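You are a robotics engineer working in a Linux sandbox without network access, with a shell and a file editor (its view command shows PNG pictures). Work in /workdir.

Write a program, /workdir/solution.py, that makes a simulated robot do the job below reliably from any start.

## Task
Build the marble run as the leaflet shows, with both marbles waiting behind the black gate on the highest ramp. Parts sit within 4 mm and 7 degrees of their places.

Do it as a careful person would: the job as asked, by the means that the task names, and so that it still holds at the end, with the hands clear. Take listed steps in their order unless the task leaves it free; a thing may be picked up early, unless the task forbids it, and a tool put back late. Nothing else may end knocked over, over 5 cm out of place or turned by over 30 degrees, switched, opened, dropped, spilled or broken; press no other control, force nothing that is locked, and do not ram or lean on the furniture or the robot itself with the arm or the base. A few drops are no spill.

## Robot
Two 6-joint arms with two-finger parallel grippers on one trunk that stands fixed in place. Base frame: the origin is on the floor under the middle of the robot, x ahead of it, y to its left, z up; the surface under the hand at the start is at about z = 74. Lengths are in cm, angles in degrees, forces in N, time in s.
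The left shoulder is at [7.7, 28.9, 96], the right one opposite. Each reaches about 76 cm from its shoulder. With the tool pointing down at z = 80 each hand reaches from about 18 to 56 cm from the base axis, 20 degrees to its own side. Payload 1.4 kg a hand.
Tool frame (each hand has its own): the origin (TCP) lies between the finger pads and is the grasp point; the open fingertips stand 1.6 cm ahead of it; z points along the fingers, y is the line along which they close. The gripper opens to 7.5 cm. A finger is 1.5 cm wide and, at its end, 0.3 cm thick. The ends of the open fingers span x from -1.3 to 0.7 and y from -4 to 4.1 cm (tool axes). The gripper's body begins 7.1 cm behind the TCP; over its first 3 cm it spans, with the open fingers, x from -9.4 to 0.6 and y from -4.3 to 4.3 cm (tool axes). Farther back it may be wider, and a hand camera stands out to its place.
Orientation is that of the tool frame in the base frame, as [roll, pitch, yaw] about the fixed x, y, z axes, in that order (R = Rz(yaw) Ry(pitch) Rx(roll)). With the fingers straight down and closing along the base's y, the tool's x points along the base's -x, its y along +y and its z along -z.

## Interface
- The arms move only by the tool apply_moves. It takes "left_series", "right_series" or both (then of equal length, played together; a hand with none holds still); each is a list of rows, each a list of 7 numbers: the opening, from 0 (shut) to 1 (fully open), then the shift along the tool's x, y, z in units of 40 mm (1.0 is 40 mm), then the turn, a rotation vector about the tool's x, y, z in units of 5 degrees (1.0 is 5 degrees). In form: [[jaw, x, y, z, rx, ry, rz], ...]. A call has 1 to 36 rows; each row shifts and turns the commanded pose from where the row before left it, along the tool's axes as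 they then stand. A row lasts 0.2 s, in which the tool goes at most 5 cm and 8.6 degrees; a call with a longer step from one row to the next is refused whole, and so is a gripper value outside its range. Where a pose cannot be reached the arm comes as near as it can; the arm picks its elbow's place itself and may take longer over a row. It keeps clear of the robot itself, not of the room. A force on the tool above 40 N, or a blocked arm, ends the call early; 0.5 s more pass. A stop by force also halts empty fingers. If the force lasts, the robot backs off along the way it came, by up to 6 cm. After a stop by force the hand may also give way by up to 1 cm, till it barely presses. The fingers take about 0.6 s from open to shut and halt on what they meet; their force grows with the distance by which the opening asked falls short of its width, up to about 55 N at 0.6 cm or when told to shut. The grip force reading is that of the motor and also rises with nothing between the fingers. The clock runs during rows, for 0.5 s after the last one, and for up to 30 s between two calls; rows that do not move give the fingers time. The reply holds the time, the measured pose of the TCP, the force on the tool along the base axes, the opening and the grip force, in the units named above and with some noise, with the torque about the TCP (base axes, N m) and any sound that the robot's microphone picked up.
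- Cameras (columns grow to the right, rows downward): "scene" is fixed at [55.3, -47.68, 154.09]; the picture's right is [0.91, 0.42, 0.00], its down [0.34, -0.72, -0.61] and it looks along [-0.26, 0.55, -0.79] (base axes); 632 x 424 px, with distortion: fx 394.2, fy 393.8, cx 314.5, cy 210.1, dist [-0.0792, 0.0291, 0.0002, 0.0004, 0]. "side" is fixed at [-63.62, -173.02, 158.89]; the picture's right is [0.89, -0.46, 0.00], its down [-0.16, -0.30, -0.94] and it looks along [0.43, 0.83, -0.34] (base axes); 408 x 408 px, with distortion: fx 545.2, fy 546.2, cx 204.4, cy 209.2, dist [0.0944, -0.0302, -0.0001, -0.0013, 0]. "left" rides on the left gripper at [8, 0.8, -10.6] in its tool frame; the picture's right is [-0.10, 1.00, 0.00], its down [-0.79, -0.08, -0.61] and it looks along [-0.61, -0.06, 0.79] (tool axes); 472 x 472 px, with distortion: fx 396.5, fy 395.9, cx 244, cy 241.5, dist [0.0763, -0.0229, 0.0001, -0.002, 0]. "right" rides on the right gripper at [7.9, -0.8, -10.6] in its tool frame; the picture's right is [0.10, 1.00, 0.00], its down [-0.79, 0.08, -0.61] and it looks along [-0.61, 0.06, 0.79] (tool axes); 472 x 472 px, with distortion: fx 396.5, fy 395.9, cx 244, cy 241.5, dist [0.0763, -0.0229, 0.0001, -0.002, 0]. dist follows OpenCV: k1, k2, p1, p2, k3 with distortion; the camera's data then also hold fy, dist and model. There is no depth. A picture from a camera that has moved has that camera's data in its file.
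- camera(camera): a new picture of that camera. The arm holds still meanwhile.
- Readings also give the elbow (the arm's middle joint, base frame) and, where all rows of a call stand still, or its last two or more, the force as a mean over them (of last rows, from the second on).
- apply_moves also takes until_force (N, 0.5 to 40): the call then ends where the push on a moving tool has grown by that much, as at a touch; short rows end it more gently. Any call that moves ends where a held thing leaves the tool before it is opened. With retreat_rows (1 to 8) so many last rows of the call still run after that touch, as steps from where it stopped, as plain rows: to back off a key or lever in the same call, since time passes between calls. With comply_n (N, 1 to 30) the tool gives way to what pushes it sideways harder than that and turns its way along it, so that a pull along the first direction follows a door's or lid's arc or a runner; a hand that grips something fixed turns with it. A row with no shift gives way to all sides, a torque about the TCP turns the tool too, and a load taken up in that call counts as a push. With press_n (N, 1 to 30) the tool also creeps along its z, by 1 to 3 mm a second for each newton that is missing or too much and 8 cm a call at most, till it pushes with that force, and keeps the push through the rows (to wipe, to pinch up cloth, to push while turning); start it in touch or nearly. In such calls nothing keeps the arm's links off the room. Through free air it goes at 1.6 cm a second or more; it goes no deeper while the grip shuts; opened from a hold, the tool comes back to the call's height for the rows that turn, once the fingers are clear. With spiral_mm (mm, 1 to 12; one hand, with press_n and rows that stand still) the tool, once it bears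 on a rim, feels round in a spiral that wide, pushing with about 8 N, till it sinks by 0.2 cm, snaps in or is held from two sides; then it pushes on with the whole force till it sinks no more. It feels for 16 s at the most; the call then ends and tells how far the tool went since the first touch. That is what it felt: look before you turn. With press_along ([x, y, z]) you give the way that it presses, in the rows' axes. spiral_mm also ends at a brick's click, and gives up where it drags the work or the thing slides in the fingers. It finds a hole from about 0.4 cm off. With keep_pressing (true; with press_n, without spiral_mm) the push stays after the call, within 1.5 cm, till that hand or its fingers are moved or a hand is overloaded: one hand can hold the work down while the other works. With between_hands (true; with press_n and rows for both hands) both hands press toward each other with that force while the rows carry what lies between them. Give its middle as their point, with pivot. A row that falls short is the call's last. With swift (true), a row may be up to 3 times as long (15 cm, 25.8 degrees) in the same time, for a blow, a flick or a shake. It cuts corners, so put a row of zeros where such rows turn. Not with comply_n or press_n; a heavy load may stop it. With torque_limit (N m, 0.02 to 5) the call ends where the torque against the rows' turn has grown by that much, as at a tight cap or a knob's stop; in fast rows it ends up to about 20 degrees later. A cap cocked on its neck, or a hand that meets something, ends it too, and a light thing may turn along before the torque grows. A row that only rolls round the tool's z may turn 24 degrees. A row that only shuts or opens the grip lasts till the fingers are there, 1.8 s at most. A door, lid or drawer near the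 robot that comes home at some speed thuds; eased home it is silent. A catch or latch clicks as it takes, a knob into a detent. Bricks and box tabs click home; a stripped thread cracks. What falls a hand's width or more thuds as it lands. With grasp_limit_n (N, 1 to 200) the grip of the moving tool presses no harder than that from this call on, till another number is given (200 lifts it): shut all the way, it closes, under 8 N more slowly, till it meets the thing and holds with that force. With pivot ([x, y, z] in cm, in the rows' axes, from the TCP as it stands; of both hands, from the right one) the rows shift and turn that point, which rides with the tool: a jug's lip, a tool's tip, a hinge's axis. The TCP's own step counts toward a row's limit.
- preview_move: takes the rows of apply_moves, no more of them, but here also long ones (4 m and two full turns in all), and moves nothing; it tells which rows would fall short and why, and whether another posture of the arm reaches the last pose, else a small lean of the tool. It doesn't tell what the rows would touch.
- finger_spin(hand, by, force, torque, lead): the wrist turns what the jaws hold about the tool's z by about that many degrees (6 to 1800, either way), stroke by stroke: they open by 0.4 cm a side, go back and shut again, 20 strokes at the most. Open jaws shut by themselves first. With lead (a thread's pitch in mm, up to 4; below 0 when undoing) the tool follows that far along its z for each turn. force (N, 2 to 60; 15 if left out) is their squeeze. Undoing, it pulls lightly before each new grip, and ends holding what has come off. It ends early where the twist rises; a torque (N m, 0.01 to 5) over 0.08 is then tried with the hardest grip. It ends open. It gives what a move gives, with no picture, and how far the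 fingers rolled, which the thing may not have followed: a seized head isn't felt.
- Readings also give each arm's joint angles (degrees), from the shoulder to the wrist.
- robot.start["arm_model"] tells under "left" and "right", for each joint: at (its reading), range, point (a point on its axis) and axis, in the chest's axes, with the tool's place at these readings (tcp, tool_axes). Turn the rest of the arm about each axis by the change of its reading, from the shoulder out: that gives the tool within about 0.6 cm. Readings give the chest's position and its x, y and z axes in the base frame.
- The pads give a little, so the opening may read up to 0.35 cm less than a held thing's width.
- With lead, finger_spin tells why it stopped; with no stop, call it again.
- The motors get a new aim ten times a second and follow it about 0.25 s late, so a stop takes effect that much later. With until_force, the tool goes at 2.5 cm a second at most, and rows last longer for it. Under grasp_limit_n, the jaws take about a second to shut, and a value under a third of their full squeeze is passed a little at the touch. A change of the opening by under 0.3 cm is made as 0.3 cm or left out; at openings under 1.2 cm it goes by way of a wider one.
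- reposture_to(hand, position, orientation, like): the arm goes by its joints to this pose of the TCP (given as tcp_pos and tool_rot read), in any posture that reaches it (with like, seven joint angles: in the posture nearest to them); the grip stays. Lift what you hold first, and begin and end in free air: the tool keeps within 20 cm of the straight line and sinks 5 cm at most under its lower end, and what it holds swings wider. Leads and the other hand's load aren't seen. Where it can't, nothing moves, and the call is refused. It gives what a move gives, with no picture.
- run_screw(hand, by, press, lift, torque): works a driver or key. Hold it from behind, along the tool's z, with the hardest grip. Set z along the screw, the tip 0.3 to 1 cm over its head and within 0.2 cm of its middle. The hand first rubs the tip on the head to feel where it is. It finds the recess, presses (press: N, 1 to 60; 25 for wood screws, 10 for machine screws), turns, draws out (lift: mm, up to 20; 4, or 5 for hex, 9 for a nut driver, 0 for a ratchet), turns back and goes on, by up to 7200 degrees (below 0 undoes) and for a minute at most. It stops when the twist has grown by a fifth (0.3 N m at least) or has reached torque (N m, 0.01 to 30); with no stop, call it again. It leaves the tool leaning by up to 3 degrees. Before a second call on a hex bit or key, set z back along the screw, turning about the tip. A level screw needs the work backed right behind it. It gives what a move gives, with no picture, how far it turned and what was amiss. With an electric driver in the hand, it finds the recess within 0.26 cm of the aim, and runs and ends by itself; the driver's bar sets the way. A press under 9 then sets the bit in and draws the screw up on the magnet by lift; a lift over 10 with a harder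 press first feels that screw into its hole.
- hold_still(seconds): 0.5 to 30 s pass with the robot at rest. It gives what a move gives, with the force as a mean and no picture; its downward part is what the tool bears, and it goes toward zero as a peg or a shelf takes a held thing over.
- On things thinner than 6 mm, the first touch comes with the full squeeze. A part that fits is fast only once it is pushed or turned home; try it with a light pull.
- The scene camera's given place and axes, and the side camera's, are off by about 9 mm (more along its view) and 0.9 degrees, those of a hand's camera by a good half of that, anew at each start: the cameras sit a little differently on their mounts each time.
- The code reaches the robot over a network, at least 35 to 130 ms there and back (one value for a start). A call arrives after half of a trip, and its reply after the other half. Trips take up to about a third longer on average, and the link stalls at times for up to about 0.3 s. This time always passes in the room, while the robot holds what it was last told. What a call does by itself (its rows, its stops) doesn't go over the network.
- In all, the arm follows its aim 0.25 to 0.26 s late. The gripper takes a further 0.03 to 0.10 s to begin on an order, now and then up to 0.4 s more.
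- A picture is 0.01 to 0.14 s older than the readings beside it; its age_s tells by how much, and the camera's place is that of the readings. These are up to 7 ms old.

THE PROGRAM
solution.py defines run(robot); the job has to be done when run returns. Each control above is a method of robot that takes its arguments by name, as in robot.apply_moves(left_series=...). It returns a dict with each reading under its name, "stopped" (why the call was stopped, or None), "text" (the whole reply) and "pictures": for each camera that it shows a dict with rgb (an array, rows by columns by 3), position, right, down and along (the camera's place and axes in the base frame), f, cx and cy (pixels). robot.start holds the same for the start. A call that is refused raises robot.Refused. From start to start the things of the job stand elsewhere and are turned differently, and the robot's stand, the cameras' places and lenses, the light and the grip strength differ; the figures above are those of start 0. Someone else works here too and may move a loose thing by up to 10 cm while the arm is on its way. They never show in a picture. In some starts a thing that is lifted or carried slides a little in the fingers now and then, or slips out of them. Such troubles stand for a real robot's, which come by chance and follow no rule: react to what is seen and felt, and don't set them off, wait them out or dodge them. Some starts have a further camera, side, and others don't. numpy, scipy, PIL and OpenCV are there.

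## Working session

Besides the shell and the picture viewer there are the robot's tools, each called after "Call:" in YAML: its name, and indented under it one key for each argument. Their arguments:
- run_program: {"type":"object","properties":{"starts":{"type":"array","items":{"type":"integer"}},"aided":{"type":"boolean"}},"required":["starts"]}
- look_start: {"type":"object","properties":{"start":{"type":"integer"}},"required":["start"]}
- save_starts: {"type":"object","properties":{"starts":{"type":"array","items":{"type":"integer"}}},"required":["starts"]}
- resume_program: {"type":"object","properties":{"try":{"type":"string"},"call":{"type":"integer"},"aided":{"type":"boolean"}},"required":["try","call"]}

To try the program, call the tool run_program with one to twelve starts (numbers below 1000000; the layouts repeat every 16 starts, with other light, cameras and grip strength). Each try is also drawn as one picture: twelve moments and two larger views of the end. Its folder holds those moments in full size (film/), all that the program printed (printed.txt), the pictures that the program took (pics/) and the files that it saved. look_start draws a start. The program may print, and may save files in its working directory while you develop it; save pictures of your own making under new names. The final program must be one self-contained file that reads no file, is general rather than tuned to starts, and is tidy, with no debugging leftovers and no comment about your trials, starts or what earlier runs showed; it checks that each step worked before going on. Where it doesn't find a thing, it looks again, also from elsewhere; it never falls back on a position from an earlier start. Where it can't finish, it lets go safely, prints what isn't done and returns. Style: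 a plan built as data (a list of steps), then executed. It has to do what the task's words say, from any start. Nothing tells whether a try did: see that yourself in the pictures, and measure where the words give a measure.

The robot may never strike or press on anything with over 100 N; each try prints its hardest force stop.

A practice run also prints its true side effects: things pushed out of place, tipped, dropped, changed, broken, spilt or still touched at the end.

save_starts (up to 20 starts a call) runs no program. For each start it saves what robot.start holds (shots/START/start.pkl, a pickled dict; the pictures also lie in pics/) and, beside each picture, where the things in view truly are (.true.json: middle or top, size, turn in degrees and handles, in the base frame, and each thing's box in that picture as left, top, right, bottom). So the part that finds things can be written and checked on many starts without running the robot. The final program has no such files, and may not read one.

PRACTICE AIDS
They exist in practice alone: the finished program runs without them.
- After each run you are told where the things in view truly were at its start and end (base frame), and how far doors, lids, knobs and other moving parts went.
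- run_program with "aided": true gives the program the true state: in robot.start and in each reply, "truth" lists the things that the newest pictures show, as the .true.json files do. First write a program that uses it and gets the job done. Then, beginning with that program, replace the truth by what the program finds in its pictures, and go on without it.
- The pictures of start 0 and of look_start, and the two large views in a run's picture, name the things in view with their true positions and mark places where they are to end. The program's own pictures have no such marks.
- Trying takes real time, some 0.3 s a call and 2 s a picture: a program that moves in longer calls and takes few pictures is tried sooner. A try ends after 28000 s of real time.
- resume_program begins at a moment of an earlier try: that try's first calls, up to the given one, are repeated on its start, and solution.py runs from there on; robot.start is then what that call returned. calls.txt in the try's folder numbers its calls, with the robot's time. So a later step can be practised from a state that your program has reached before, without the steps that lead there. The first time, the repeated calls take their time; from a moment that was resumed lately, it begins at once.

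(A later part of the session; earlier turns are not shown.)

```bash
cd /workdir; cat src/f_world.py; cat src/head.py
```

```text
# ---------------------------------------------------------------- what stands where

FIXTURES = {'base': (26, 64, -18, 18), 'post board': (24, 58, -46, -12),    # where to look for them
            'ramp board': (24, 58, 10, 46), 'leaflet': (48, 86, -25, 25)}
BOARDS = ('post board', 'ramp board')
PARTS = {**{colour + ' post': 1 for colour in POSTS}, 'cup': 1, 'marble': 2, 'gate': 1, 'ramp': 4}
TABLE_AREA = (12, 76, -56, 56)
ROOM = block((-20, 84), (-56, 50), (0, 150))        # beyond this there may be walls
TOUR = [np.array([x, y, BOARD]) for y in (-28, 28, 0, -44, 44) for x in (28, 45, 62)]
STAND = [block((-10, 15.5), (-44, 44), (80.5, 87.5)), block((-7, 1), (-4, 4), (81, 170))]
GUARDED = [(STAND[0], 1.9),         # how far the robot itself keeps its hands off its platform and shoulders
           *((Solid(np.r_[circle(7, 87, 8, (6, y)), circle(7, 98, 8, (6, y))]), 1.3) for y in (-30, 30))]
GOOD_MATCH = collections.defaultdict(lambda: 0.45, {'ramp': 0.56, 'leaflet': 0.25, 'base': 0.4,
                                                    'post board': 0.3, 'ramp board': 0.3})

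EXPECTED = 0.75             # the share of a good match that will do for a thing where it should be

Freedom = collections.namedtuple('Freedom', 'things frame spread')


class Thing:
    """A part or fixture; local is its pose on its carrier (an arm or the base) or in the room."""

    def __init__(self, name, kind, place):
        self.name, self.kind, self.local, self.carrier = name, kind, place, None
        self.doubt = 1.2            # how far off its pose may be, in cm
        self.mishaps = 0            # how often something went wrong while it was held
        self.in_the_open = False    # whether it is known to stay in reach while the run grows
        self.refound = False        # whether it was lost, and so may lie on top of others

    @property
    def pose(self):
        return self.carrier.pose @ self.local if self.carrier else self.local

    @pose.setter
    def pose(self, place):
        self.local = inverse(self.carrier.pose) @ place if self.carrier else place

    @property
    def centre(self):
        return apply(self.pose, self.kind.middle)

    def pass_to(self, carrier):
        place, self.carrier = self.pose, carrier
        self.pose = place

    def relabel(self, same):
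        """Describe the part by another of the poses in which it looks the same."""
        self.local = self.local @ same
        if isinstance(self.carrier, Arm):
            self.carrier.grasp = self.carrier.grasp._replace(tool=inverse(same) @ self.carrier.grasp.tool)

    def sliding(self, reach, height=0.25, tilt=0.6):
        """The freedom to lie some cm elsewhere on the same surface."""
        yaw = min(np.degrees(reach / self.kind.radius) * 0.7, 12)
        height = min(height, 0.07 * self.kind.radius) if self.name == 'marble' else height
        return Freedom([self], pose(self.centre), (reach, reach, height, tilt, tilt, yaw))

    @property
    def edge_on(self):
        """Whether it is a gate held by its faces, of which the hand's camera sees only how high it is."""
        return self.name == 'gate' and self.carrier.grasp.width < 1

    def slipping(self, reach):
        """The freedom to slide and turn between the pads."""
        if self.edge_on:
            return Freedom([self], self.pose, (0.04, 0.02, reach, 0.2, 0.4, 0.5))
        return Freedom([self], self.carrier.pose @ pose(PAD), (reach, 0.04, reach, 0.4, 12 * reach, 0.5))


class World:
    """The robot's picture of the table, and the ways to bring it up to date."""

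    def __init__(self, robot):
        self.robot, self.kinds = robot, make_kinds()
        self.arms = [Arm(robot, name) for name in ('right', 'left')]
        self.things, self.mirages, self.last_seen = [], [], {}
        self.daring = 0.0           # how far the hands may plan into what the robot guards
        self.woods = collections.defaultdict(lambda: [(1.26, 1.0, 0.64)])     # as each camera shows it

    def named(self, name):
        return [thing for thing in self.things if thing.name == name]

    def carried(self, carrier):
        return [thing for thing in self.things if thing.carrier is carrier]

    def other(self, arm):
        return self.arms[arm is self.arms[0]]

    def missing(self, name):
        return PARTS.get(name, 1) - len(self.named(name))

    # -- room to move

    def distances(self, points, radii, skip):
        """For each set of balls, the least distance to the table and the things on it."""
        out = (points[..., 2] - TABLE - radii).min(axis=1)
        low, high = points.min(axis=1), points.max(axis=1)
        for thing in self.things:
            if thing not in skip:
                place = thing.pose
                corners = apply(place, thing.kind.box.corners)
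                apart = np.maximum(low - corners.max(axis=0), corners.min(axis=0) - high).max(axis=1)
                near = apart < np.minimum(out, 6) + radii.max()
                if near.any():
                    gaps = thing.kind.distance(apply(inverse(place), points[near]), radii)
                    out[near] = np.minimum(out[near], gaps.min(axis=1) - max(thing.doubt - 0.5, 0))
        return np.minimum(out, 6)

    def clearance(self, arm, qs, opening, skip=(), load=(), partner=None):
        """The least distance from the arm, in each posture, to anything else.

        load are dots on what it carries; partner is the other arm's posture, if that counts.
        """
        balls, (dots, radii) = arm.balls(qs), hand_dots(opening)
        as_read = apply(arm.chain.tool(qs), dots)
        gaps = [solid.distance(as_read).min(axis=1) - guard + self.daring for solid, guard in GUARDED]
        dots = apply(arm.tool(qs), np.r_[dots, np.reshape(load, (-1, 3))])
        radii = np.r_[radii, np.zeros(len(load))]
        skip = [*skip, *self.carried(arm)]
        gaps += [self.distances(dots, radii, skip), self.distances(balls, BALL_RADII, skip)]
        points = np.concatenate([dots[:, ::3], balls], axis=1)
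        radii = np.r_[radii[::3], BALL_RADII]
        gaps += [(solid.distance(points) - radii).min(axis=1) for solid in STAND]
        gaps += [(-ROOM.distance(points) - radii).min(axis=1)]
        if partner is not None:
            other = self.other(arm)
            local = apply(inverse(other.tool(partner)), points)
            gaps += [(solid.distance(local) - radii).min(axis=1)
                     for solid in hand_shape(other.width, False).solids]
            gaps += [(np.linalg.norm(points - ball, axis=2) - radii - radius).min(axis=1)
                     for ball, radius in zip(other.balls(partner), BALL_RADII)]
        return np.min(gaps, axis=0)

    def screened(self, eyes, point, skip, arms=()):
        """For each camera place, how much of a point's surroundings things and arms hide from it."""
        spots = point + circle(1.5, 0, 4)
        bodies = [body for arm in arms for body in arm.bodies()]
        bodies += [(thing.kind.hider, thing.pose) for thing in self.things
                   if thing not in skip and np.linalg.norm(thing.centre - point) < thing.kind.radius + 15]
        hidden = np.zeros((len(spots), len(eyes)), bool)
        for shape, place in bodies:
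            back = inverse(place)
            hidden |= [shape.hides(spot, apply(back, eyes)) for spot in apply(back, spots)]
        return hidden.mean(axis=0)

    # -- pictures

    def look(self, arm=None):
        """A new picture from an arm's hand, or else from the scene camera."""
        name = arm.name if arm else 'scene'
        picture = Picture(self.robot.camera(camera=name)['pictures'][name], np.median(self.woods[arm], axis=0))
        picture.arm = arm
        if arm:
            picture.eye = arm.pose @ arm.mount
            picture.hiders = [(hand_shape(arm.width, True), arm.pose), *self.other(arm).bodies()]
            picture.blank(*picture.hiders[0])
        else:
            picture.hiders = [body for arm in self.arms for body in arm.bodies()]
            self.realign(picture, [thing for thing in self.things if thing.doubt < 0.5 and thing.name != 'ramp'])
        return picture

    def learn_colours(self, picture, base):
        """Note the colour in which a camera shows the base, which has the given pose."""
        spots = apply(base, list(itertools.product(range(-9, 10), range(-9, 10), [0])))
        rgb = picture.sample(picture.project(spots)[None], picture.raw)[0][picture.shows(spots)]
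        colours = rgb[(rgb.sum(axis=1) > 150) & (rgb.max(axis=1) < 250)]
        colours = colours / colours[:, 1:2]
        colours = colours[np.abs(colours - WOOD).max(axis=1) < 0.22]
        if len(colours) > 50:
            self.woods[picture.arm] += [np.median(colours, axis=0)] * 2
            picture.balance(np.median(self.woods[picture.arm], axis=0))

    def realign(self, picture, known, spread=(0.9, 0.9, 1.3, 0.9, 0.9, 0.9)):
        """Correct a camera's pose by things whose poses are well known."""
        if not known:
            return None
        fit = self.refit(picture, Freedom(known, picture.eye, spread), tries=4000)
        picture.eye = known[0].pose @ inverse(fit.poses[known[0]]) @ picture.eye
        return fit

    def hiders(self, picture, thing):
        """What may stand between the camera and a thing, with its pose to the camera."""
        eye, to_camera = picture.eye[:3, 3], inverse(picture.eye)
        ray = thing.centre - eye
        found = list(picture.hiders)
        for other in self.things:
            share = np.clip((other.centre - eye) @ ray / (ray @ ray), 0, 1)
            aside = np.linalg.norm(eye + share * ray - other.centre)
            if other is not thing and aside < other.kind.radius + thing.kind.radius:
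                found.append((other.kind.hider, other.pose))
        return [(shape, to_camera @ place) for shape, place in found]

    def refit(self, picture, *freedoms, tries=600):
        """Fit things to a picture within some freedoms; the result's poses are not yet taken over."""
        starts = {thing: thing.pose for freedom in freedoms for thing in freedom.things}
        to_camera = inverse(picture.eye)

        def poses(x):
            now = dict(starts)
            for (things, frame, _), six in zip(freedoms, x.reshape(-1, 6)):
                move = frame @ nudge(six) @ inverse(frame)
                now.update({thing: move @ now[thing] for thing in things})
            return now

        fit = Fit([(picture, thing.kind.shape, self.hiders(picture, thing)) for thing in starts],
                  lambda x: [to_camera @ place for place in poses(x).values()],
                  np.concatenate([freedom.spread for freedom in freedoms]), tries)
        fit.poses = poses(fit.x)
        return fit

    @staticmethod
    def enough(picture, name):
        """The match above which a thing counts as seen; the scene camera's edges are softer."""
        return GOOD_MATCH[name] * (1.0 if picture.arm else 0.6)

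    def leaning(self, picture, thing, level):
        """The fit of a part that may lean on something, if it is clearly better than the level one."""
        if not picture.arm or thing.name not in PARTS or thing.name == 'marble' or level.match > 0.68:
            return level
        before = thing.pose
        for reach in (1.0, 0.7, 0.3):
            spread = reach * np.array([0.5, 0.5, 1.2, 8, 8, 5])
            fit = self.refit(picture, Freedom([thing], pose(thing.centre, picture.eye[:3, :3]), spread))
            thing.pose = fit.poses[thing]
        sunk = self.sunk(thing)
        thing.pose = before
        clear = fit.match > max(level.match, GOOD_MATCH[thing.name]) + 0.13 and fit.count > 0.8 * level.count
        return fit if clear and sunk < 1.5 else level

    def confirm(self, picture, thing, reach):
        """Bring a loose thing's pose up to date. None if the picture shows too little of it."""
        before = thing.pose
        thing.pose = thing.kind.levelled(before)
        fit = self.refit(picture, thing.sliding(reach, *(() if picture.arm else (0.02, 0.02))))
        thing.pose = before
        fit = self.leaning(picture, thing, fit) if fit.share > 0.4 else fit
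        good = fit.match > self.enough(picture, thing.name)
        if fit.share < (0.25 if good else 0.5) or fit.count < 12:
            good = None
        thing.pose = fit.poses[thing] if good else before
        if good and picture.arm:
            thing.doubt = 0.3
        return good

    def register(self, picture, board):
        """Bring a board up to date, and shift what stands on it along."""
        group = [thing for thing in self.things if thing is board or self.under(thing) is board]
        fit = self.refit(picture, Freedom(group, pose(board.centre), (0.5, 0.5, 0.4, 0.8, 0.8, 1)))
        if fit.match > 0.45 and fit.count > 100:
            for thing in group:
                thing.pose = fit.poses[thing]
        return fit

    def at_home(self, picture, thing):
        """Whether a part is seen in the holder that it is near; its pose is then taken from there."""
        board, homes = HOMES.get(thing.name, ('', []))
        before = thing.pose
        for board, home, same in itertools.product(self.named(board), homes, thing.kind.same):
            thing.pose = board.pose @ home @ same
            distance, angle = gap(thing.pose, before)
            if distance < 1.2 and angle < 15:
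                fit = self.refit(picture, Freedom([thing], pose(thing.centre), (0.1, 0.1, 0.06, 1.5, 1.5, 1.5)))
                if fit.match > EXPECTED * GOOD_MATCH[thing.name] + 0.1 * (thing.name == 'ramp'):
                    thing.pose, thing.doubt = fit.poses[thing], 0.3
                    return True
        thing.pose = before
        return False

    def review(self, picture, things):
        """Check the loose ones of these things against a picture; forget parts that are gone."""
        for thing in things:
            if not thing.carrier and thing.name != 'base' and picture.shows(thing.centre):
                found = self.confirm(picture, thing, max(thing.doubt, 0.4))
                if found is False and thing.name in PARTS and not self.confirm(picture, thing, 1.5):
                    self.forget(thing)

    def forget(self, thing):
        self.things.remove(thing)
        if thing.doubt > 0.4:
            self.mirages.append(thing)
        if thing.doubt < 0.6:
            self.last_seen[thing.name] = np.r_[thing.centre[:2], BOARD]

    # -- finding things

    def ground(self, point):
        """The fixture under a point, if any, and the height of the surface there."""
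        for thing in self.things:
            if thing.name in FIXTURES and thing.name != 'leaflet':
                local = apply(inverse(thing.pose), point) * (1, 1, 0) - 0.1 * EZ
                if thing.kind.solids[0].distance(local) < 0:
                    return thing, DECK if thing.name == 'base' else BOARD
        return None, TABLE

    def under(self, thing):
        """The fixture on which a loose part lies."""
        return self.ground(thing.centre)[0] if thing.name in PARTS and not thing.carrier else None

    def sunk(self, thing):
        """How deep a part seems to be in its ground."""
        return max(self.ground(thing.centre)[1] - apply(thing.pose, thing.kind.corners)[:, 2].min(), 0)

    def settle(self):
        """Lay the boards level again, with what is on them, and let nothing sink into its ground."""
        for board in [thing for thing in self.things if thing.name in BOARDS]:
            move = flat(*board.pose[:2, 3], BOARD, yaw_of(board.pose)) @ inverse(board.pose)
            for thing in [board, *(thing for thing in self.things if self.under(thing) is board)]:
                thing.pose = move @ thing.pose
        for thing in self.things:
            if thing.name in PARTS and not thing.carrier:
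                thing.pose = raised(thing.pose, self.sunk(thing))

    def guesses(self, picture, name, rest):
        """The likeliest poses in a picture for a thing that lies in a certain way."""
        kind, eye = self.kinds[name], picture.eye[:3, 3]
        distance = (eye[2] - BOARD) / max(-picture.eye[2, 2], 0.5)
        shrink = max(1, round(picture.focal[0] / distance * kind.step / 1.1) / 2)
        if shrink not in picture.sweeps:
            picture.sweeps[shrink] = Sweep(picture, shrink)
        yaws, level = kind.yaws(rest), TABLE if name in FIXTURES else BOARD
        if name in FIXTURES and name != 'base':
            yaws = yaws[np.abs(wrap(yaws + 90)) < 40]
        if (name, id(rest)) not in picture.guesses:
            picture.guesses[name, id(rest)] = picture.sweeps[shrink].best(
                kind.shape, raised(rest, level), yaws, FIXTURES.get(name, TABLE_AREA), kind.step, 14)
        for _, place in picture.guesses[name, id(rest)]:
            ray = apply(place, kind.middle) - eye
            for height in (DECK, BOARD, TABLE)[2 * (name in FIXTURES):]:
                moved = pose(ray * (height - level) / ray[2]) @ place
                if self.ground(apply(moved, kind.middle))[1] >= height:
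                    break
            yield moved

    def find_base(self, picture, rough):
        """The base's fit to a hand camera's picture whose own pose is only roughly known."""
        base, = self.named('base')
        place, spread = base.pose, rough * np.array([0.7, 0.7, 0.5, 1.2, 1.2, 1.2])
        best = self.refit(picture, Freedom([base], pose(place[:3, 3]), spread), tries=3000)
        if best.match < 0.6:
            for base.pose in itertools.islice(self.guesses(picture, 'base', base.kind.rests[0]), 6):
                fit = self.refit(picture, Freedom([base], pose(base.pose[:3, 3]), spread), tries=1500)
                best = max(best, fit, key=lambda fit: fit.score)
            base.pose = place
        return best if best.match > GOOD_MATCH['base'] and best.count > 120 else None

    def crowded(self, thing):
        """Whether a newly seen thing would take up the room of a known one."""
        for other in self.things:
            if (thing.name in PARTS) == (other.name in PARTS) or other.name == 'leaflet':
                for a, b in ((thing, other), (other, thing)):
                    dots = apply(inverse(a.pose) @ b.pose, np.r_[b.kind.dots, [b.kind.middle]])
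                    body = a.kind.hull if a.name == b.name else a.kind
                    if body.distance(dots).min() < -0.7 * max(a.doubt, b.doubt):
                        return True
        return False

    def mirage(self, thing):
        """Whether such a thing seemed to be there before, and a closer look did not bear it out."""
        return any(thing.name == other.name and np.linalg.norm(thing.centre - other.centre) < 1.5
                   for other in self.mirages)

    def candidates(self, picture, name, places):
        """Things of a kind at these poses, each with its fit, the best first."""
        found = []
        for place in places:
            thing = Thing(name, self.kinds[name], place)
            if picture.shows(thing.centre) and not self.crowded(thing):
                freedom = thing.sliding(max(0.6, thing.kind.step), *(() if picture.arm else (0.02, 0.02)))
                fit = self.refit(picture, freedom, tries=300)
                thing.pose, thing.doubt = fit.poses[thing], 0.5 if picture.arm else 1.2
                found.append((thing, fit))
        return sorted(found, key=self.unlikely)

    @staticmethod
    def unlikely(candidate):
        """How badly a thing fits a picture; a leaning one has to fit better than a level one."""
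        thing, fit = candidate
        return (0.12 + 0.07 * thing.kind.leans(fit.poses[thing]) - (fit.match + fit.proof) / 2) * fit.share

    def adopt(self, picture, name, places, expected=False, fallen=False):
        """Take the best-fitting of these poses for missing things of a kind."""
        found = self.candidates(picture, name, places)
        if fallen:
            found[:4] = sorted(((thing, self.leaning(picture, thing, fit)) for thing, fit in found[:4]),
                               key=self.unlikely)
        least = self.enough(picture, name) * (EXPECTED if expected and name != 'ramp' else 1)
        for thing, fit in found:
            thing.pose = fit.poses[thing]
            if self.missing(name) and fit.match > least and fit.share > 0.45 and fit.count > 20:
                credible = expected or name in FIXTURES or (fit.proof > least and fit.breadth > 1)
                if credible and (expected or not self.mirage(thing)) and not self.crowded(thing):
                    thing.refound = name in self.last_seen and not expected
                    self.things.append(thing)

    def hints(self, picture, name, fallen):
        """The few places in a picture that look most like a missing part."""
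        rests, places = self.kinds[name].rests, []
        guesses = [place for rest in (rests[1:] if fallen else rests[:1])
                   for place in self.guesses(picture, name, rest)]
        for thing, fit in self.candidates(picture, name, guesses):
            new = not self.mirage(thing) and all(np.linalg.norm(thing.centre - other) > 8 for other in places)
            if new and (fit.proof - 0.12) * fit.share > 0.1:
                places.append(thing.centre)
        return places[:2]

    def discover(self, picture, names, fallen=False):
        """Search a picture for missing things: at home on their boards, upright, or any way up."""
        for name in names:
            board, homes = HOMES.get(name, ('', []))
            for board in self.named(board) if self.missing(name) else ():
                self.adopt(picture, name, [board.pose @ home for home in homes], True)
            rests = self.kinds[name].rests
            if self.missing(name):
                places = [place for rest in (rests if fallen else rests[:1])
                          for place in self.guesses(picture, name, rest)]
                self.adopt(picture, name, places, False, fallen)
import collections
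import contextlib
import functools
import heapq
import itertools
import math
import re

import cv2
import numpy as np
from scipy import ndimage
from scipy.spatial import ConvexHull
from scipy.spatial.transform import Rotation
```

```bash
cd /workdir; sed -n 1,80p replay.py; cat extra.py | head -60
```

```text
from dev import *
load('head','a_geom','b_vision','c_parts','d_chain','e_arm','f_world','g_plan','h_job')
class Fake:
    class Refused(Exception): pass
    def __init__(s,start): s.start=start
    def reposture_to(s,**k): raise s.Refused
    def preview_move(s,**k): return {'text':'every row is in reach'}
def dump(run): return pickle.load(open(sorted(glob.glob(f'/workdir/runs/{run}*'))[0]+'/dev.pkl','rb'))
def restore(b,S):
    w=b.world; w.things=[Thing(t['name'],w.kinds[t['name']],t['local']) for t in S['things']]
    for t,d in zip(w.things,S['things']):
        c=d['carrier']; vars(t).update(d); t.carrier=None if c is None else w.things[c] if isinstance(c,int) else w.arms[c=='left']
    for a,d in zip(w.arms,S['arms']): vars(a).update(d); a.grasp=a.grasp and Grasp(*a.grasp)
    for k,v in S.get('woods',{}).items(): w.woods[k and w.arms[k=='left']]=v
    b.checked=set(S.get('checked',S['built']))
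    b.built={k:w.things[i] for k,i in S['built'].items()}
def state(run,k=-1,pic=None):
    """builder at k-th work() (or at picture pic, with that picture)"""
    D=dump(run) if isinstance(run,str) else run; b=Builder(Fake(D['start']))
    if pic is None: restore(b,D['states'][k]); return b
    S=D['shots'][pic]; restore(b,S['state']); d=dict(S['data']); d['rgb']=cv2.imdecode(d['rgb'],1)
    b.world.robot.camera=lambda camera: {'pictures':{camera:d}}
    return b,b.world.look(S['arm'] and b.world.arms[S['arm']=='left'])
def nearest(w,arm,q,opening,load=(),skip=()):
    """what is closest, for one posture"""
    balls,(dots,radii)=arm.balls(q[None]),hand_dots(opening); dots=apply(arm.tool(q[None]),np.r_[dots,np.reshape(load,(-1,3))]); radii=np.r_[radii,np.zeros(len(load))]; out=[]
    for t in w.things:
        if t.carrier is not arm and t not in skip:
            o=[x for x in w.things if x is not t]; out+=[(round(w.distances(dots,radii,o)[0],1),t.name+' hand'),(round(w.distances(balls,BALL_RADII,o)[0],1),t.name+' arm')]
    out.append((round(float((dots[0,:,2]-radii).min()-TABLE),1),'table'))
    out.append((round(min((s.distance(np.r_[dots[0],balls[0]])-np.r_[radii,BALL_RADII]-.5).min() for s in STAND),1),'stand'))
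    return [(float(a),b) for a,b in sorted(out)[:3]], round(float(w.clearance(arm,q[None],opening,skip,load,w.other(arm).q)[0]),1)
def why(b,arm,thing,site,top=4):
    w=b.world; place,rise,watch=site; rows=[]
    for away in (withdrawn,raised):
      for i,g in enumerate(thing.kind.grasps):
        tools=place@np.array([s@g.tool for s in thing.kind.same])
        qs,room=arm.joints_for(np.stack([tools,away(tools,3),away(tools,LOOK_BACK),raised(tools,rise/2),raised(tools,rise)],axis=1))
        for k in range(len(tools)):
            if room[k].min()>-3:
                gaps=w.clearance(arm,qs[k],g.opening,[thing])
                rows.append((min(gaps.min()-0.2,(room[k].min()-2.5)/3),away.__name__,i,g.width,tools[k][:3,2].round(2),room[k].round(1),gaps.round(1),qs[k][gaps.argmin()],g.opening))
    rows.sort(key=lambda r:-r[0])
    for r in rows[:top]: print('    ',arm.name,*r[1:-2],nearest(w,arm,r[-2],r[-1],skip=[thing])[0][:2])
def site_of(b,step):
    seat=b.seat(step); return Site(seat, step.depth + 3, apply(seat, step.foot) + (step.depth + 0.3) * EZ)
def at_call(D,call): return state(D,k=max(i for i,s in enumerate(D['states']) if s['call']==call))
def F(arm): return np.array(DEV['reply'][arm.name + '_wrist_force'])
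def tr(name, near):
    T = [t for t in DEV['truth'] if name.split()[-1] in t['name'].split() and name.split()[0] in t['name'] and 'board' not in t['name'] and (name != 'marble' or 'glass' in t['name'])]
    return min(T, key=lambda t: np.linalg.norm(near - t['centre']), default=None)
def rel(thing):
    b = tr('base', thing.centre); t = tr(thing.name, thing.centre)
    if not b or not t: return ''
    B = flat(*b['centre'][:2], DECK, b['yaw']); mine = apply(inverse(DEV['world'].named('base')[0].pose), thing.centre); true = apply(inverse(B), t['centre'])
    DEV['base'] = b
    return f"TRUE {true} yaw {wrap(t['yaw'] - b['yaw']):.0f} tilt {t['tilt']} err {mine - true} base {b['centre'][:2]}{b['yaw']:.0f}"
def lastfit(p, k=-1): f = DEV['shots'][p]['fits'][k]; return '%.2f/%d' % (f['match'], f['count'])
spy(Builder, 'work', None, lambda b, s: note('WORK', s.label))
spy(Planner, 'route', lambda p, r, t, *a: note('route', t.name, t.centre, r and [f"{v} {h.arm.name} {h.cost:.1f} {h.grasp.tool[:3, 3].round(1)} {h.grasp.tool[:3, 2].round(1)}" for v, h, o in r]))
def _keep(tag): return lambda b, f, *a: DEV.__setitem__(tag, f)
spy(Builder, 'sight_build', _keep('fb')); 
spy(Builder, 'sight_held', _keep('fh'))
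def _sh(b, f, p, t, *a):
    if not DEV.get('placing'): note('  held by', p.arm.name, '%.2f/%d' % (f.match, f.count), f.x)
spy(Builder, 'sight_held', _sh); spy(Builder, 'sight_offered', _sh)
def _ps(s, r, *a):
    DEV['placing'] = False; h, b = DEV['fh'], DEV['fb']
    note('  . see h %.2f' % s.height, 'miss', s.arm.miss(s.goal(s.step.depth), s.foot, True)[0][[0, 1, 3, 4, 5]], 'held %.2f/%d' % (h.match, h.count), h.x[[0, 2, 4]], *(['build %.2f/%d' % (b.match, b.count), b.x[:3]] if b else ['NO BUILD']))
spy(Placing, 'sight', _ps, lambda s, *a: DEV.__setitem__('placing', True))
spy(Fit, '__init__', lambda f, r, *a, **k: DEV.__setitem__('fit', f))
def _aside(s, r, o, p, c):
    f = DEV['fit']; note('  . aside', r, lastfit(p.n, 0), '%.2f/%d' % (f.match, f.count), ['%.2f/%d' % (np.mean(h), len(h)) for h in getattr(f, 'hits', []) if len(h)], f.x[[0, 2, 4]], 'bias', f.x[6:])
    if len(f.x) == 9 and hasattr(f, 'hits'):
        for q, ol, h in zip((o, p), f.outlines, f.hits): DEV['shots'][q.n]['fits'].append(dict(names=['joint'], poses=[s.thing.pose], known=[True], match=f.match, count=len(h), share=f.share, x=f.x, px=ol.pixels.astype(np.float32), hits=h))
spy(Placing, 'sight_aside', _aside)
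spy(Planner, 'side_views', lambda s, r, a, t, f, ray, q: note('  side views', len(r), 'ray', ray, *[((a.tool(q) @ a.mount)[:3, 3] - f).round(0) for q in r[:2]]))
spy(Placing, 'line_up', lambda s, r, *a: note('  lined up h %.2f' % s.height, s.arm.miss(s.goal(s.step.depth), s.foot, True)[0][[0, 1, 3, 4, 5]], 'bias', s.offset - s.thing.pose[:3, :3] @ (apply(s.bias, s.step.foot) - s.step.foot), rel(s.thing)))
spy(Placing, 'enter', lambda s, r: note('  entered h %.2f' % s.height, rel(s.thing)))
spy(Placing, 'press', lambda s, r, l, h: note('  pressed to %.2f: h %.2f' % (h, s.height), 'F', F(s.arm), 'slid', DEV['fh'].x[[0, 2, 4]], rel(s.thing)))
spy(Builder, 'sight_loose', lambda b, f, p, t: note('  loose', t.name, t.centre, lastfit(p.n), DEV['shots'][p.n]['fits'][-1]['x']))
spy(World, 'register', lambda w, f, p, t: note('  . board', '%.2f/%d' % (f.match, f.count), f.x))
spy(Arm, 'grip', lambda a, r, o, *f: note('  grip', a.name, o, a.width))
spy(Arm, 'follow', lambda a, r, p, *x, **k: np.abs(a.q - p[-1]).max() > 0.6 and note('  . follow', a.name, a.q - p[-1]))
def _p0(a, s): DEV['q0'] = a.q; DEV['k0'] = np.where(s > 0, *a.stiction[::-1])
spy(Arm, 'pulse', lambda a, r, s: note('  . pulse', s, '->', a.q - DEV['q0'], 'K', DEV['k0'][s != 0]), _p0)
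def _s0(a, aims, **k): DEV['s0'] = (a.name, a.q, a.aim, np.array(aims))
spy(Arm, 'send', lambda a, r, aims, **k: DEV.setdefault('sends', []).append((*DEV['s0'], a.q, F(a), DEV['calls'])), _s0)
_ti = Trouble.__init__
def _trouble(s, *a): _ti(s, *a); note('TROUBLE', *a)
Trouble.__init__ = _trouble

def _vd(b, r, p, s):
    F_ = DEV['shots'][p.n]['fits']; t = b.built[s.label]
    note('  CHECK', s.label, r[0], *['%.2f/%d/%.1f' % (f['match'], f['count'], f['share']) for f in F_[-3:]], '' if r[1] is None else six_of(inverse(t.pose) @ r[1]), rel(t))
spy(Builder, 'verdict', _vd)
spy(Planner, 'stroke', lambda p, r, t, m: note('stroke', t.name, m.centre, None if r is None else (r[1][:3, 3], r[1][:3, 2], r[2][:3, 3] - r[1][:3, 3])))
spy(World, 'learn_colours', lambda w, r, p, b: note('  . wood', np.median(w.woods[p.arm], axis=0)))
```

```bash
cd /workdir; cat src/g_plan.py
```

```text
# ---------------------------------------------------------------- planning

LOOK_BACK = 7.0             # how far before a grasp the hand stops to look
LIFT = 4.5                  # how far a part is first moved from where it stood
MEETING = ((22, -12, 99), (38, 12, 113))        # where one hand may pass a part to the other
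HAND_OVER = 3.0             # what that costs, against grasps that are awkward or tight
# turn: which symmetry of the part is meant; away: the way by which the open hand comes and goes.
Hold = collections.namedtuple('Hold', 'arm grasp turn cost away', defaults=[backed])
Site = collections.namedtuple('Site', 'pose rise watch')        # watch: the point to keep in sight
PARKS = [np.array([*angles, 75, 90, 0.0]) for angles in (
    (-42, -38, 87), (-30, -35, 85), (5, -35, 85), (-15, -10, 65), (5, -10, 65))]


class Planner:
    """Chooses postures and paths that keep clear of everything known."""

    def __init__(self, world):
        self.world = world
        self.random = np.random.default_rng(0)
        self.failed = collections.Counter()
        self.slack = 0.0            # how much of the usual room round a grasp is done without

    def way(self, arm, goal, caution=1.0):
        """Legs of a joint path to a posture, each with its pace; None if there is none."""
        load = [dot for thing in self.world.carried(arm) for dot in apply(thing.local, thing.kind.dots)]
        margin, opening = caution * (3.0 if arm.calibrated else 5.0), arm.width if load else arm.opening

        def clear(qs):
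            return self.world.clearance(arm, qs, opening, (), load, self.world.other(arm).q)

        ends = np.array([arm.q, goal])
        at_ends, places = clear(ends), arm.tool(ends)[:, :3, 3]

        def leg(a, b):
            path = np.linspace(a, b, int(arm.lengths(np.linspace(a, b, 6)).sum() / 1.5) + 2)
            tcp = arm.tool(path)[:, :3, 3]
            if arm.chain.room(path).min() < min(2, arm.chain.room(ends).min() - 0.1):
                return None
            away = np.linalg.norm(tcp[:, None] - places, axis=2)
            need = np.minimum(at_ends, 0.7 * caution * at_ends) - 0.2 + 0.15 * caution * away
            need = np.minimum(need.min(axis=1), margin)
            if (clear(path[::4]) < need[::4]).any():
                return None
            gaps = clear(path)
            pace = np.clip(0.6 * ndimage.minimum_filter1d(gaps, 5), 0.9, 3.6)
            return (path, pace[1:]) if (gaps >= need).all() else None

        legs = {}
        for vias in itertools.islice(self.detours(arm, *ends), 120):
            stops = [tuple(q) for q in (arm.q, *vias, goal)]
            for pair in zip(stops, stops[1:]):
                if pair not in legs:
                    legs[pair] = leg(*pair)
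                if legs[pair] is None:
                    break
            else:
                qs = [q for a, b in zip(stops, stops[1:]) for q in np.linspace(a, b, 10)[1:]]
                if not (arm.wary and any(arm.refused(qs, opening))):
                    return [legs[pair] for pair in zip(stops, stops[1:])]
        return None

    def detours(self, arm, start, goal):
        """Lists of postures to pass through, the plainest first."""
        def higher(q):
            tool = arm.tool(q)
            straight, room = arm.joints_for(np.array([raised(tool, 6), backed(tool, 6), raised(tool, 13)]))
            return [*straight[room > 3], *(q - np.eye(6)[1] * lift for lift in (12, 25, 40))]

        yield []
        firsts, lasts = higher(start), higher(goal)
        for via in lasts + firsts + PARKS:
            yield [via]
        yield from sorted(itertools.product(firsts, lasts), key=lambda two: np.abs(two[0] - start).sum()
                          + np.abs(two[1] - goal).sum())
        yield from itertools.product(firsts[:1], PARKS, lasts[:1])
        while True:
            first, last = (vias[self.random.integers(len(vias))] for vias in (firsts, lasts))
            middle = (first + last) / 2 + self.random.normal(size=6) * (20, 15, 15, 15, 20, 25)
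            yield [first, middle - np.eye(6)[1] * 10, last][self.random.integers(2):]

    def viewpoints(self, arm, point, distances, margin, slopes=(15, 30, 45)):
        """Postures from which the hand's camera looks down at a point, the steepest first."""
        eyes = []
        for slope, distance, side, roll in itertools.product(
                slopes, distances, range(0, 360, 30), range(-60, 61, 30)):
            axes = turn(EZ * side) @ turn(EY * (180 - slope)) @ turn(EZ * (roll + 90))
            eyes.append(pose(point - distance * axes[:, 2], axes @ turn(-13 * EX)))
        qs, room = arm.joints_for(np.array(eyes) @ inverse(arm.mount))
        qs = qs[(room > 5) & (np.abs(qs[:, 4] - 90) < 45)]
        return qs[self.world.clearance(arm, qs, 7.5) > margin] if len(qs) else qs

    def side_views(self, arm, thing, foot, ray, seated):
        """Postures, the best first, from which an arm sees across a ray what the other one holds.

        They leave that one room to go on to the posture seated.
        """
        world, other = self.world, thing.carrier
        qs = self.viewpoints(arm, foot, (20, 26, 32), 3.0, (15, 30, 45, 60, 72))
        if not len(qs):
            return qs
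        eyes = (arm.tool(qs) @ arm.mount)[:, :3, 3]
        along = np.abs(unit(foot - eyes) @ ray)
        hidden = sum(world.screened(eyes, point, [thing], [other]) for point in (foot, thing.centre)) / 2
        costs = along ** 2 + 1.5 * hidden + np.linalg.norm(foot - eyes, axis=1) / 60 + (eyes - foot)[:, 2] / 100
        gaps = np.minimum(*(world.clearance(arm, qs, 7.5, partner=q) for q in (other.q, seated)))
        usable = (along < 0.8) & (hidden < 0.7) & (gaps > 4)
        return qs[usable][np.argsort(costs[usable])]

    def park(self, arm, eye):
        """The resting posture that hides the least of the table from the scene camera."""
        table = np.array(list(itertools.product(range(20, 66, 5), range(-45, 46, 5), [TABLE + 3])))
        rays = unit(table - eye)

        def hidden(q):
            tool = arm.tool(q)
            to = np.r_[arm.balls(q), apply(tool, [(-3, 0, -8), (-1, 0, -2)])] - eye
            return (((to ** 2).sum(axis=1) - (rays @ to.T) ** 2) < 6 ** 2).any(axis=1).sum()

        return min(PARKS, key=lambda q: hidden(q) + 0.1 * q[0])

    @staticmethod
    def awkward(arm, qs, room):
        """A cost for postures near a limit, with a bent wrist, or with the camera looking level."""
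        tools = arm.tool(qs)
        tilt = np.degrees(np.arccos(np.clip(-tools[..., 2, 2], -1, 1)))
        gaze = (tools @ arm.mount)[..., 2, 2]
        return (np.maximum(9 - room, 0) / 5 + np.abs(qs[..., 4] - 90) / 150 + np.abs(qs[..., 5]) / 500
                + tilt / 100 + 2 * np.maximum(gaze + 0.6, 0))

    def holds(self, arm, thing, grasps, site, taken=False):
        """The best way, for each grasp, in which an arm can take a part from a site or leave it there.

        A grasp never comes out quite as planned, so less is asked of one that is already taken.
        """
        best, (place, rise, watch) = {}, site
        least_room, least_gap = (0.8, 0.05 - self.slack) if taken else (2.5, 0.2 - self.slack)
        jaws = {(grasp.width, grasp.opening) for grasp in grasps}
        for away, (width, opening) in itertools.product((withdrawn, raised, eased), jaws):
            pairs = [(i, same) for i, grasp in enumerate(grasps) for same in thing.kind.same
                     if grasp.opening == opening and i not in best]
            if not pairs:
                continue
            tools = place @ np.array([same @ grasps[i].tool for i, same in pairs])
            qs, room = arm.joints_for(np.stack([tools, away(tools, 3), away(tools, LOOK_BACK),
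                                                raised(tools, rise / 2), raised(tools, rise)], axis=1))
            room = room.min(axis=1)
            able = np.flatnonzero((room > least_room) & ((tools[:, 2, 2] < -0.7) | (away is withdrawn)))
            if len(able):
                able = able[self.world.clearance(arm, qs[able, 0], opening, [thing]) > least_gap]
            if not len(able):
                continue
            gaps = self.world.clearance(arm, qs[able].reshape(-1, 6), opening, [thing])
            gaps = (gaps.reshape(-1, 5) - (0, 0.1, 0.3, 0.1, 0.2)).min(axis=1)
            for narrow in (width, (width + opening) / 2):
                gaps = np.minimum(gaps, self.world.clearance(arm, qs[able, 0], narrow, [thing]))
            costs = self.awkward(arm, qs[able, 0], room[able]) + 2 * np.maximum(1.2 - gaps, 0)
            costs += 1.5 * self.world.screened((tools[able] @ arm.mount)[:, :3, 3], watch, [thing])
            costs += [self.failed[self.key(arm, tool)] for tool in tools[able]]
            for cost, gap_left, k in sorted(zip(costs, gaps, able)):
                i, same = pairs[k]
                way = [*np.linspace(arm.aim, qs[k, 2], 5), *qs[k, 1::-1]]
                if gap_left > least_gap and i not in best and not (self.world.daring and arm.refused(way, opening)[-1]):
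                    best[i] = Hold(arm, grasps[i], same, cost, away)
        return best

    def opening(self, arm, grasp, thing, path):
        """The widest opening that leaves the fingers as much room outside as toward the part."""
        def room(opening):
            return self.world.clearance(arm, path, opening, [thing], (), self.world.other(arm).q).min()

        least = room(grasp.opening) - 0.05
        for opening in np.minimum(grasp.opening + np.array([2.0, 1.4, 0.8, 0.4]), 7.5):
            if room(opening) > min(least, (opening - grasp.width) / 2 - 0.2):
                return opening
        return grasp.opening

    def resting_site(self, thing, near):
        """A free place near a point where a held part can be laid down, and the hand's way off.

        If the part cannot be laid as it rests by itself, it is let go just over the ground as it hangs.
        """
        world, arm, kind = self.world, thing.carrier, thing.kind
        grasp, (base,) = arm.grasp._replace(tool=inverse(thing.local)), world.named('base')
        hanging = pose(axes=turn(180 * EX)) @ thing.local
        hanging = raised(hanging, max(-apply(hanging, kind.corners)[:, 2].min(), 2))
        spots = sorted(itertools.product(range(29, 55, 5), range(-40, 41, 5)),
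                       key=lambda spot: np.linalg.norm(spot - near[:2]))
        for rests, room in ((kind.rests, 3.0), (kind.rests, 1.2), ([hanging], 1.2)):
            for rest, spot, yaw in itertools.product(rests, spots, range(0, 360, 45)):
                place = flat(*spot, world.ground(np.r_[spot, 0])[1] + 0.3, yaw) @ rest
                level = {world.ground(corner) for corner in apply(place, kind.box.corners)}
                dots = apply(raised(place, room), kind.dots)[None]
                if (len(level) == 1 and (base, DECK) not in level
                        and world.distances(dots, np.zeros(1), [thing]) > room):
                    hold = self.holds(arm, thing, [grasp], Site(place, LIFT, place[:3, 3])).get(0)
                    if hold:
                        return place @ hold.turn, hold.away
        raise Trouble(f'no place to lay the {thing.name} down')

    def takes(self, thing):
        """The ways, the best first, in which a hand can take a loose part with all the usual room."""
        self.slack, self.world.daring = 0.0, 0.0
        site = Site(thing.pose, thing.kind.lift, thing.centre)
        holds = [hold for arm in self.world.arms for hold in self.holds(arm, thing, thing.kind.grasps, site).values()]
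        return sorted((hold for hold in holds if hold.cost < 5), key=lambda hold: hold.cost + hold.grasp.cost)

    def cornered(self, marble):
        """Whether a marble lies so near the robot's platform that neither hand can get round it."""
        return STAND[0].distance(marble.centre + 8 * EZ) < 8 and not self.takes(marble)

    def courses(self, marble):
        """Headings and distances by which a marble would roll into the open, the best first."""
        found = []
        for heading, distance in itertools.product(range(-80, 81, 10), (3, 5, 7, 9)):
            course = apply(flat(*marble.centre, heading), np.outer(np.linspace(0, distance, 6), EX))
            gaps = np.min([thing.kind.distance(apply(inverse(thing.pose), course - 0.7 * EZ))
                           for thing in self.world.things if thing is not marble], axis=0)
            room = min(gaps[-1], STAND[0].distance(course[-1] + 8 * EZ) - 2.5)
            if room > 2.5 and gaps[1:].min() > MARBLE:
                found.append((0.1 * distance - room, heading, distance))
        return [course[1:] for course in sorted(found)]

    def stroke(self, post, marble):
        """Poses, about a marble's place, in which a held post comes behind it, pushes it, and leaves."""
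        clearance, arm, kind = self.world.clearance, post.carrier, post.kind
        spot, load = pose(marble.centre), apply(post.local, kind.dots)
        for (heading, distance), tip, lean in itertools.product(
                self.courses(marble), (0, 15, -15), (35, -35, 50, -50, 20, -20, 60, -60, 0)):
            leaning = pose(axes=turn(tip * EY) @ turn(lean * EX)) @ pose((kind.corners[:, 2].max() - 0.8) * EZ)
            leaning = raised(leaning, 0.5 - MARBLE - apply(leaning, kind.corners)[:, 2].min())
            start, end = (flat(0, 0, 0, heading) @ pose((x - MARBLE - 1) * EX) @ leaning for x in (-0.9, distance))
            places = np.array([backed(start, -5), start, end, backed(end, -5)])
            for same in kind.same if STAND[0].distance(apply(spot @ places, kind.dots)).min() > 1.1 else ():
                qs, room = arm.joints_for(spot @ places @ same @ inverse(post.local))
                path = np.concatenate([np.linspace(a, b, 4) for a, b in zip(qs, qs[1:])])
                if (room.min() > 4 and clearance(arm, path, arm.width, [marble]).min() > 0.8
                        and clearance(arm, path, arm.width, [marble], load).min() > 0.3):
                    return places @ same
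        return None

    @staticmethod
    def key(arm, tool):
        """Grasps that come from about the same side count as one when they fail."""
        return arm.name, *np.rint(tool[:3, :2].ravel() * 1.5), *np.rint(tool[:3, 3] / 8)

    @functools.lru_cache(None)
    def offers(self, arm):
        """Postures in which an arm can hold a part out to the other, and to which it then backs off."""
        tools = np.tile(np.eye(4), (12000, 1, 1))
        tools[:, :3, :3] = Rotation.random(len(tools), self.random).as_matrix()
        tools[:, :3, 3] = self.random.uniform(*MEETING, (len(tools), 3))
        qs, room = arm.joints_for(np.stack([tools, backed(tools, LOOK_BACK)], axis=1))
        return qs[(room.min(axis=1) > 6) & (tools[:, 2, 2] < 0.2)][:600]

    @staticmethod
    def backdrop(arm, tools):
        """A cost for tool poses whose camera sees what is held against anything but the table."""
        eyes = (tools @ arm.mount)[:, :3, 3]
        rays = unit(tools[:, :3, 3] - eyes)
        spots = eyes + rays * (eyes[:, 2:] - TABLE) / np.maximum(-rays[:, 2:], 0.05)
        return ramp_up(np.abs(spots[:, :2] - (47, 0)) - (17, 32), 0, 12).max(axis=1)

    def hand_overs(self, giver, grasp, thing, wanted):
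        """Those of the wanted grasps by which the other hand can take over: index, hold, postures."""
        taker, kind = self.world.other(giver), thing.kind
        offers, dark = self.offers(giver), 4 if thing.name == 'gate' else 0.5
        tools, body = giver.tool(offers[:, 0]), hand_shape(grasp.opening, False)
        strain = self.awkward(giver, offers[:, 0], giver.chain.room(offers[:, 0]))
        strain += dark * self.backdrop(giver, tools)
        for i, same in itertools.product(wanted, kind.same[::len(kind.same) // 40 + 1]):
            second = kind.grasps[i]
            across = inverse(grasp.tool) @ same @ second.tool
            dots, radii = hand_dots(second.opening)
            dots = apply(np.array([across, backed(across, 3), pose((0, 0, 3)) @ across]), dots)
            gap_left = np.inf
            for solid in body.solids[::-1]:
                gap_left = min(gap_left, (solid.distance(dots) - radii).min())
                if gap_left < 0.4:
                    break
            else:
                takes = tools @ across
                qs, room = taker.joints_for(np.stack([takes, backed(takes, LOOK_BACK)], axis=1))
                room = room.min(axis=1)
                costs = strain + self.awkward(taker, qs[:, 0], room) + 2 * dark * self.backdrop(taker, takes)
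                order = [k for k in np.argsort(costs + 99 * (room < 7))[:12] if room[k] > 7]
                costs[order] += [4 * self.failed[self.key(taker, takes[k])] for k in order]
                order.sort(key=lambda k: costs[k])
                if order:
                    eye = (backed(across, 4) @ taker.mount)[:3, 3]
                    beyond = eye + 2 * (apply(inverse(grasp.tool), kind.dots) - eye)
                    cost = (costs[order[0]] / 4 + HAND_OVER + max(1.5 - gap_left, 0)
                            + dark * body.hides(eye, beyond).mean())
                    yield i, Hold(taker, second, same, cost), list(zip(offers[order], qs[order]))

    def meeting(self, first, hold, thing, postures):
        """The first of the giver's postures at which both arms keep clear of all else."""
        clearance, load = self.world.clearance, apply(inverse(first.grasp.tool), thing.kind.dots)
        for (offer, retreat), reaches in postures:
            apart = np.linalg.norm(hold.arm.balls(reaches)[:, :, None] - first.arm.balls(offer), axis=3)
            if ((apart - BALL_RADII - BALL_RADII[:, None]).min() > 2
                    and clearance(first.arm, offer[None], first.grasp.opening, [thing], load) > 3
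                    and clearance(first.arm, retreat[None], 7.5, [thing]) > 1.5
                    and clearance(hold.arm, reaches, hold.grasp.opening, [thing]).min() > 3
                    and clearance(hold.arm, reaches[1:], hold.grasp.opening, [thing], partner=offer) > 1):
                return offer
        return None

    def choose(self, things, seat):
        """The first of some parts that can be brought to a seat, and how; with less room if need be."""
        for (self.slack, self.world.daring), thing in itertools.product(((0, 0), (0.4, 0), (0.4, 1.3)), things):
            actions = self.route(thing, seat)
            if actions:
                return thing, actions
        return None, None

    def route(self, thing, seat):
        """The cheapest actions that bring a part to its seat: (verb, hold, the giver's posture)."""
        queue, count = [], itertools.count()
        usable = [grasp for grasp in thing.kind.grasps if self.slack or grasp.cost < TRICKY]
        ends = {arm: self.holds(arm, thing, usable, seat) for arm in self.world.arms}
        least = {arm: min((end.cost + end.grasp.cost for end in found.values()), default=np.inf)
                 for arm, found in ends.items()}

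        def push(estimate, *entry):
            if estimate < np.inf:
                heapq.heappush(queue, (estimate, next(count), *entry))

        def reached(cost, hold, end, actions):
            if end:
                push(cost + end.cost + end.grasp.cost, 'done', cost, end, [*actions, ('put', end, None)], None)
            push(cost + HAND_OVER + 0.5 + least[self.world.other(hold.arm)], 'once', cost, hold, actions, None)
            if len(actions) < 2:
                push(cost + 2 * HAND_OVER + 3 + least[hold.arm], 'twice', cost, hold, actions, None)

        if thing.carrier in self.world.arms:
            arm = thing.carrier
            grasp = arm.grasp._replace(tool=inverse(thing.local))
            reached(0, Hold(arm, grasp, None, 0), self.holds(arm, thing, [grasp], seat, True).get(0), [])
        else:
            site = Site(thing.pose, thing.kind.lift, thing.centre)
            for arm in self.world.arms:
                for i, hold in self.holds(arm, thing, usable, site).items():
                    reached(hold.cost + 0.5 * hold.grasp.cost, hold, ends[arm].get(i), [('take', hold, None)])
        effort, passed = 0, set()
        while queue and effort < 30000:
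            _, _, verb, cost, hold, actions, extra = heapq.heappop(queue)
            other = self.world.other(hold.arm)
            if verb == 'done':
                return actions
            if verb == 'pass':
                first, i, postures = extra
                offer = None if (hold.arm, i) in passed else self.meeting(first, hold, thing, postures)
                if offer is not None:
                    passed.add((hold.arm, i))
                    reached(cost, hold, ends[hold.arm].get(i), [*actions, ('pass', hold, offer)])
            else:
                wanted = ends[other] if verb == 'once' else range(len(usable))
                effort += len(wanted)
                for i, second, postures in self.hand_overs(hold.arm, hold.grasp, thing, wanted):
                    end = ends[other].get(i)
                    rest = end.cost + end.grasp.cost if end else HAND_OVER + least[hold.arm]
                    push(cost + second.cost + rest, 'pass', cost + second.cost, second, actions, (hold, i, postures))
        return None
```

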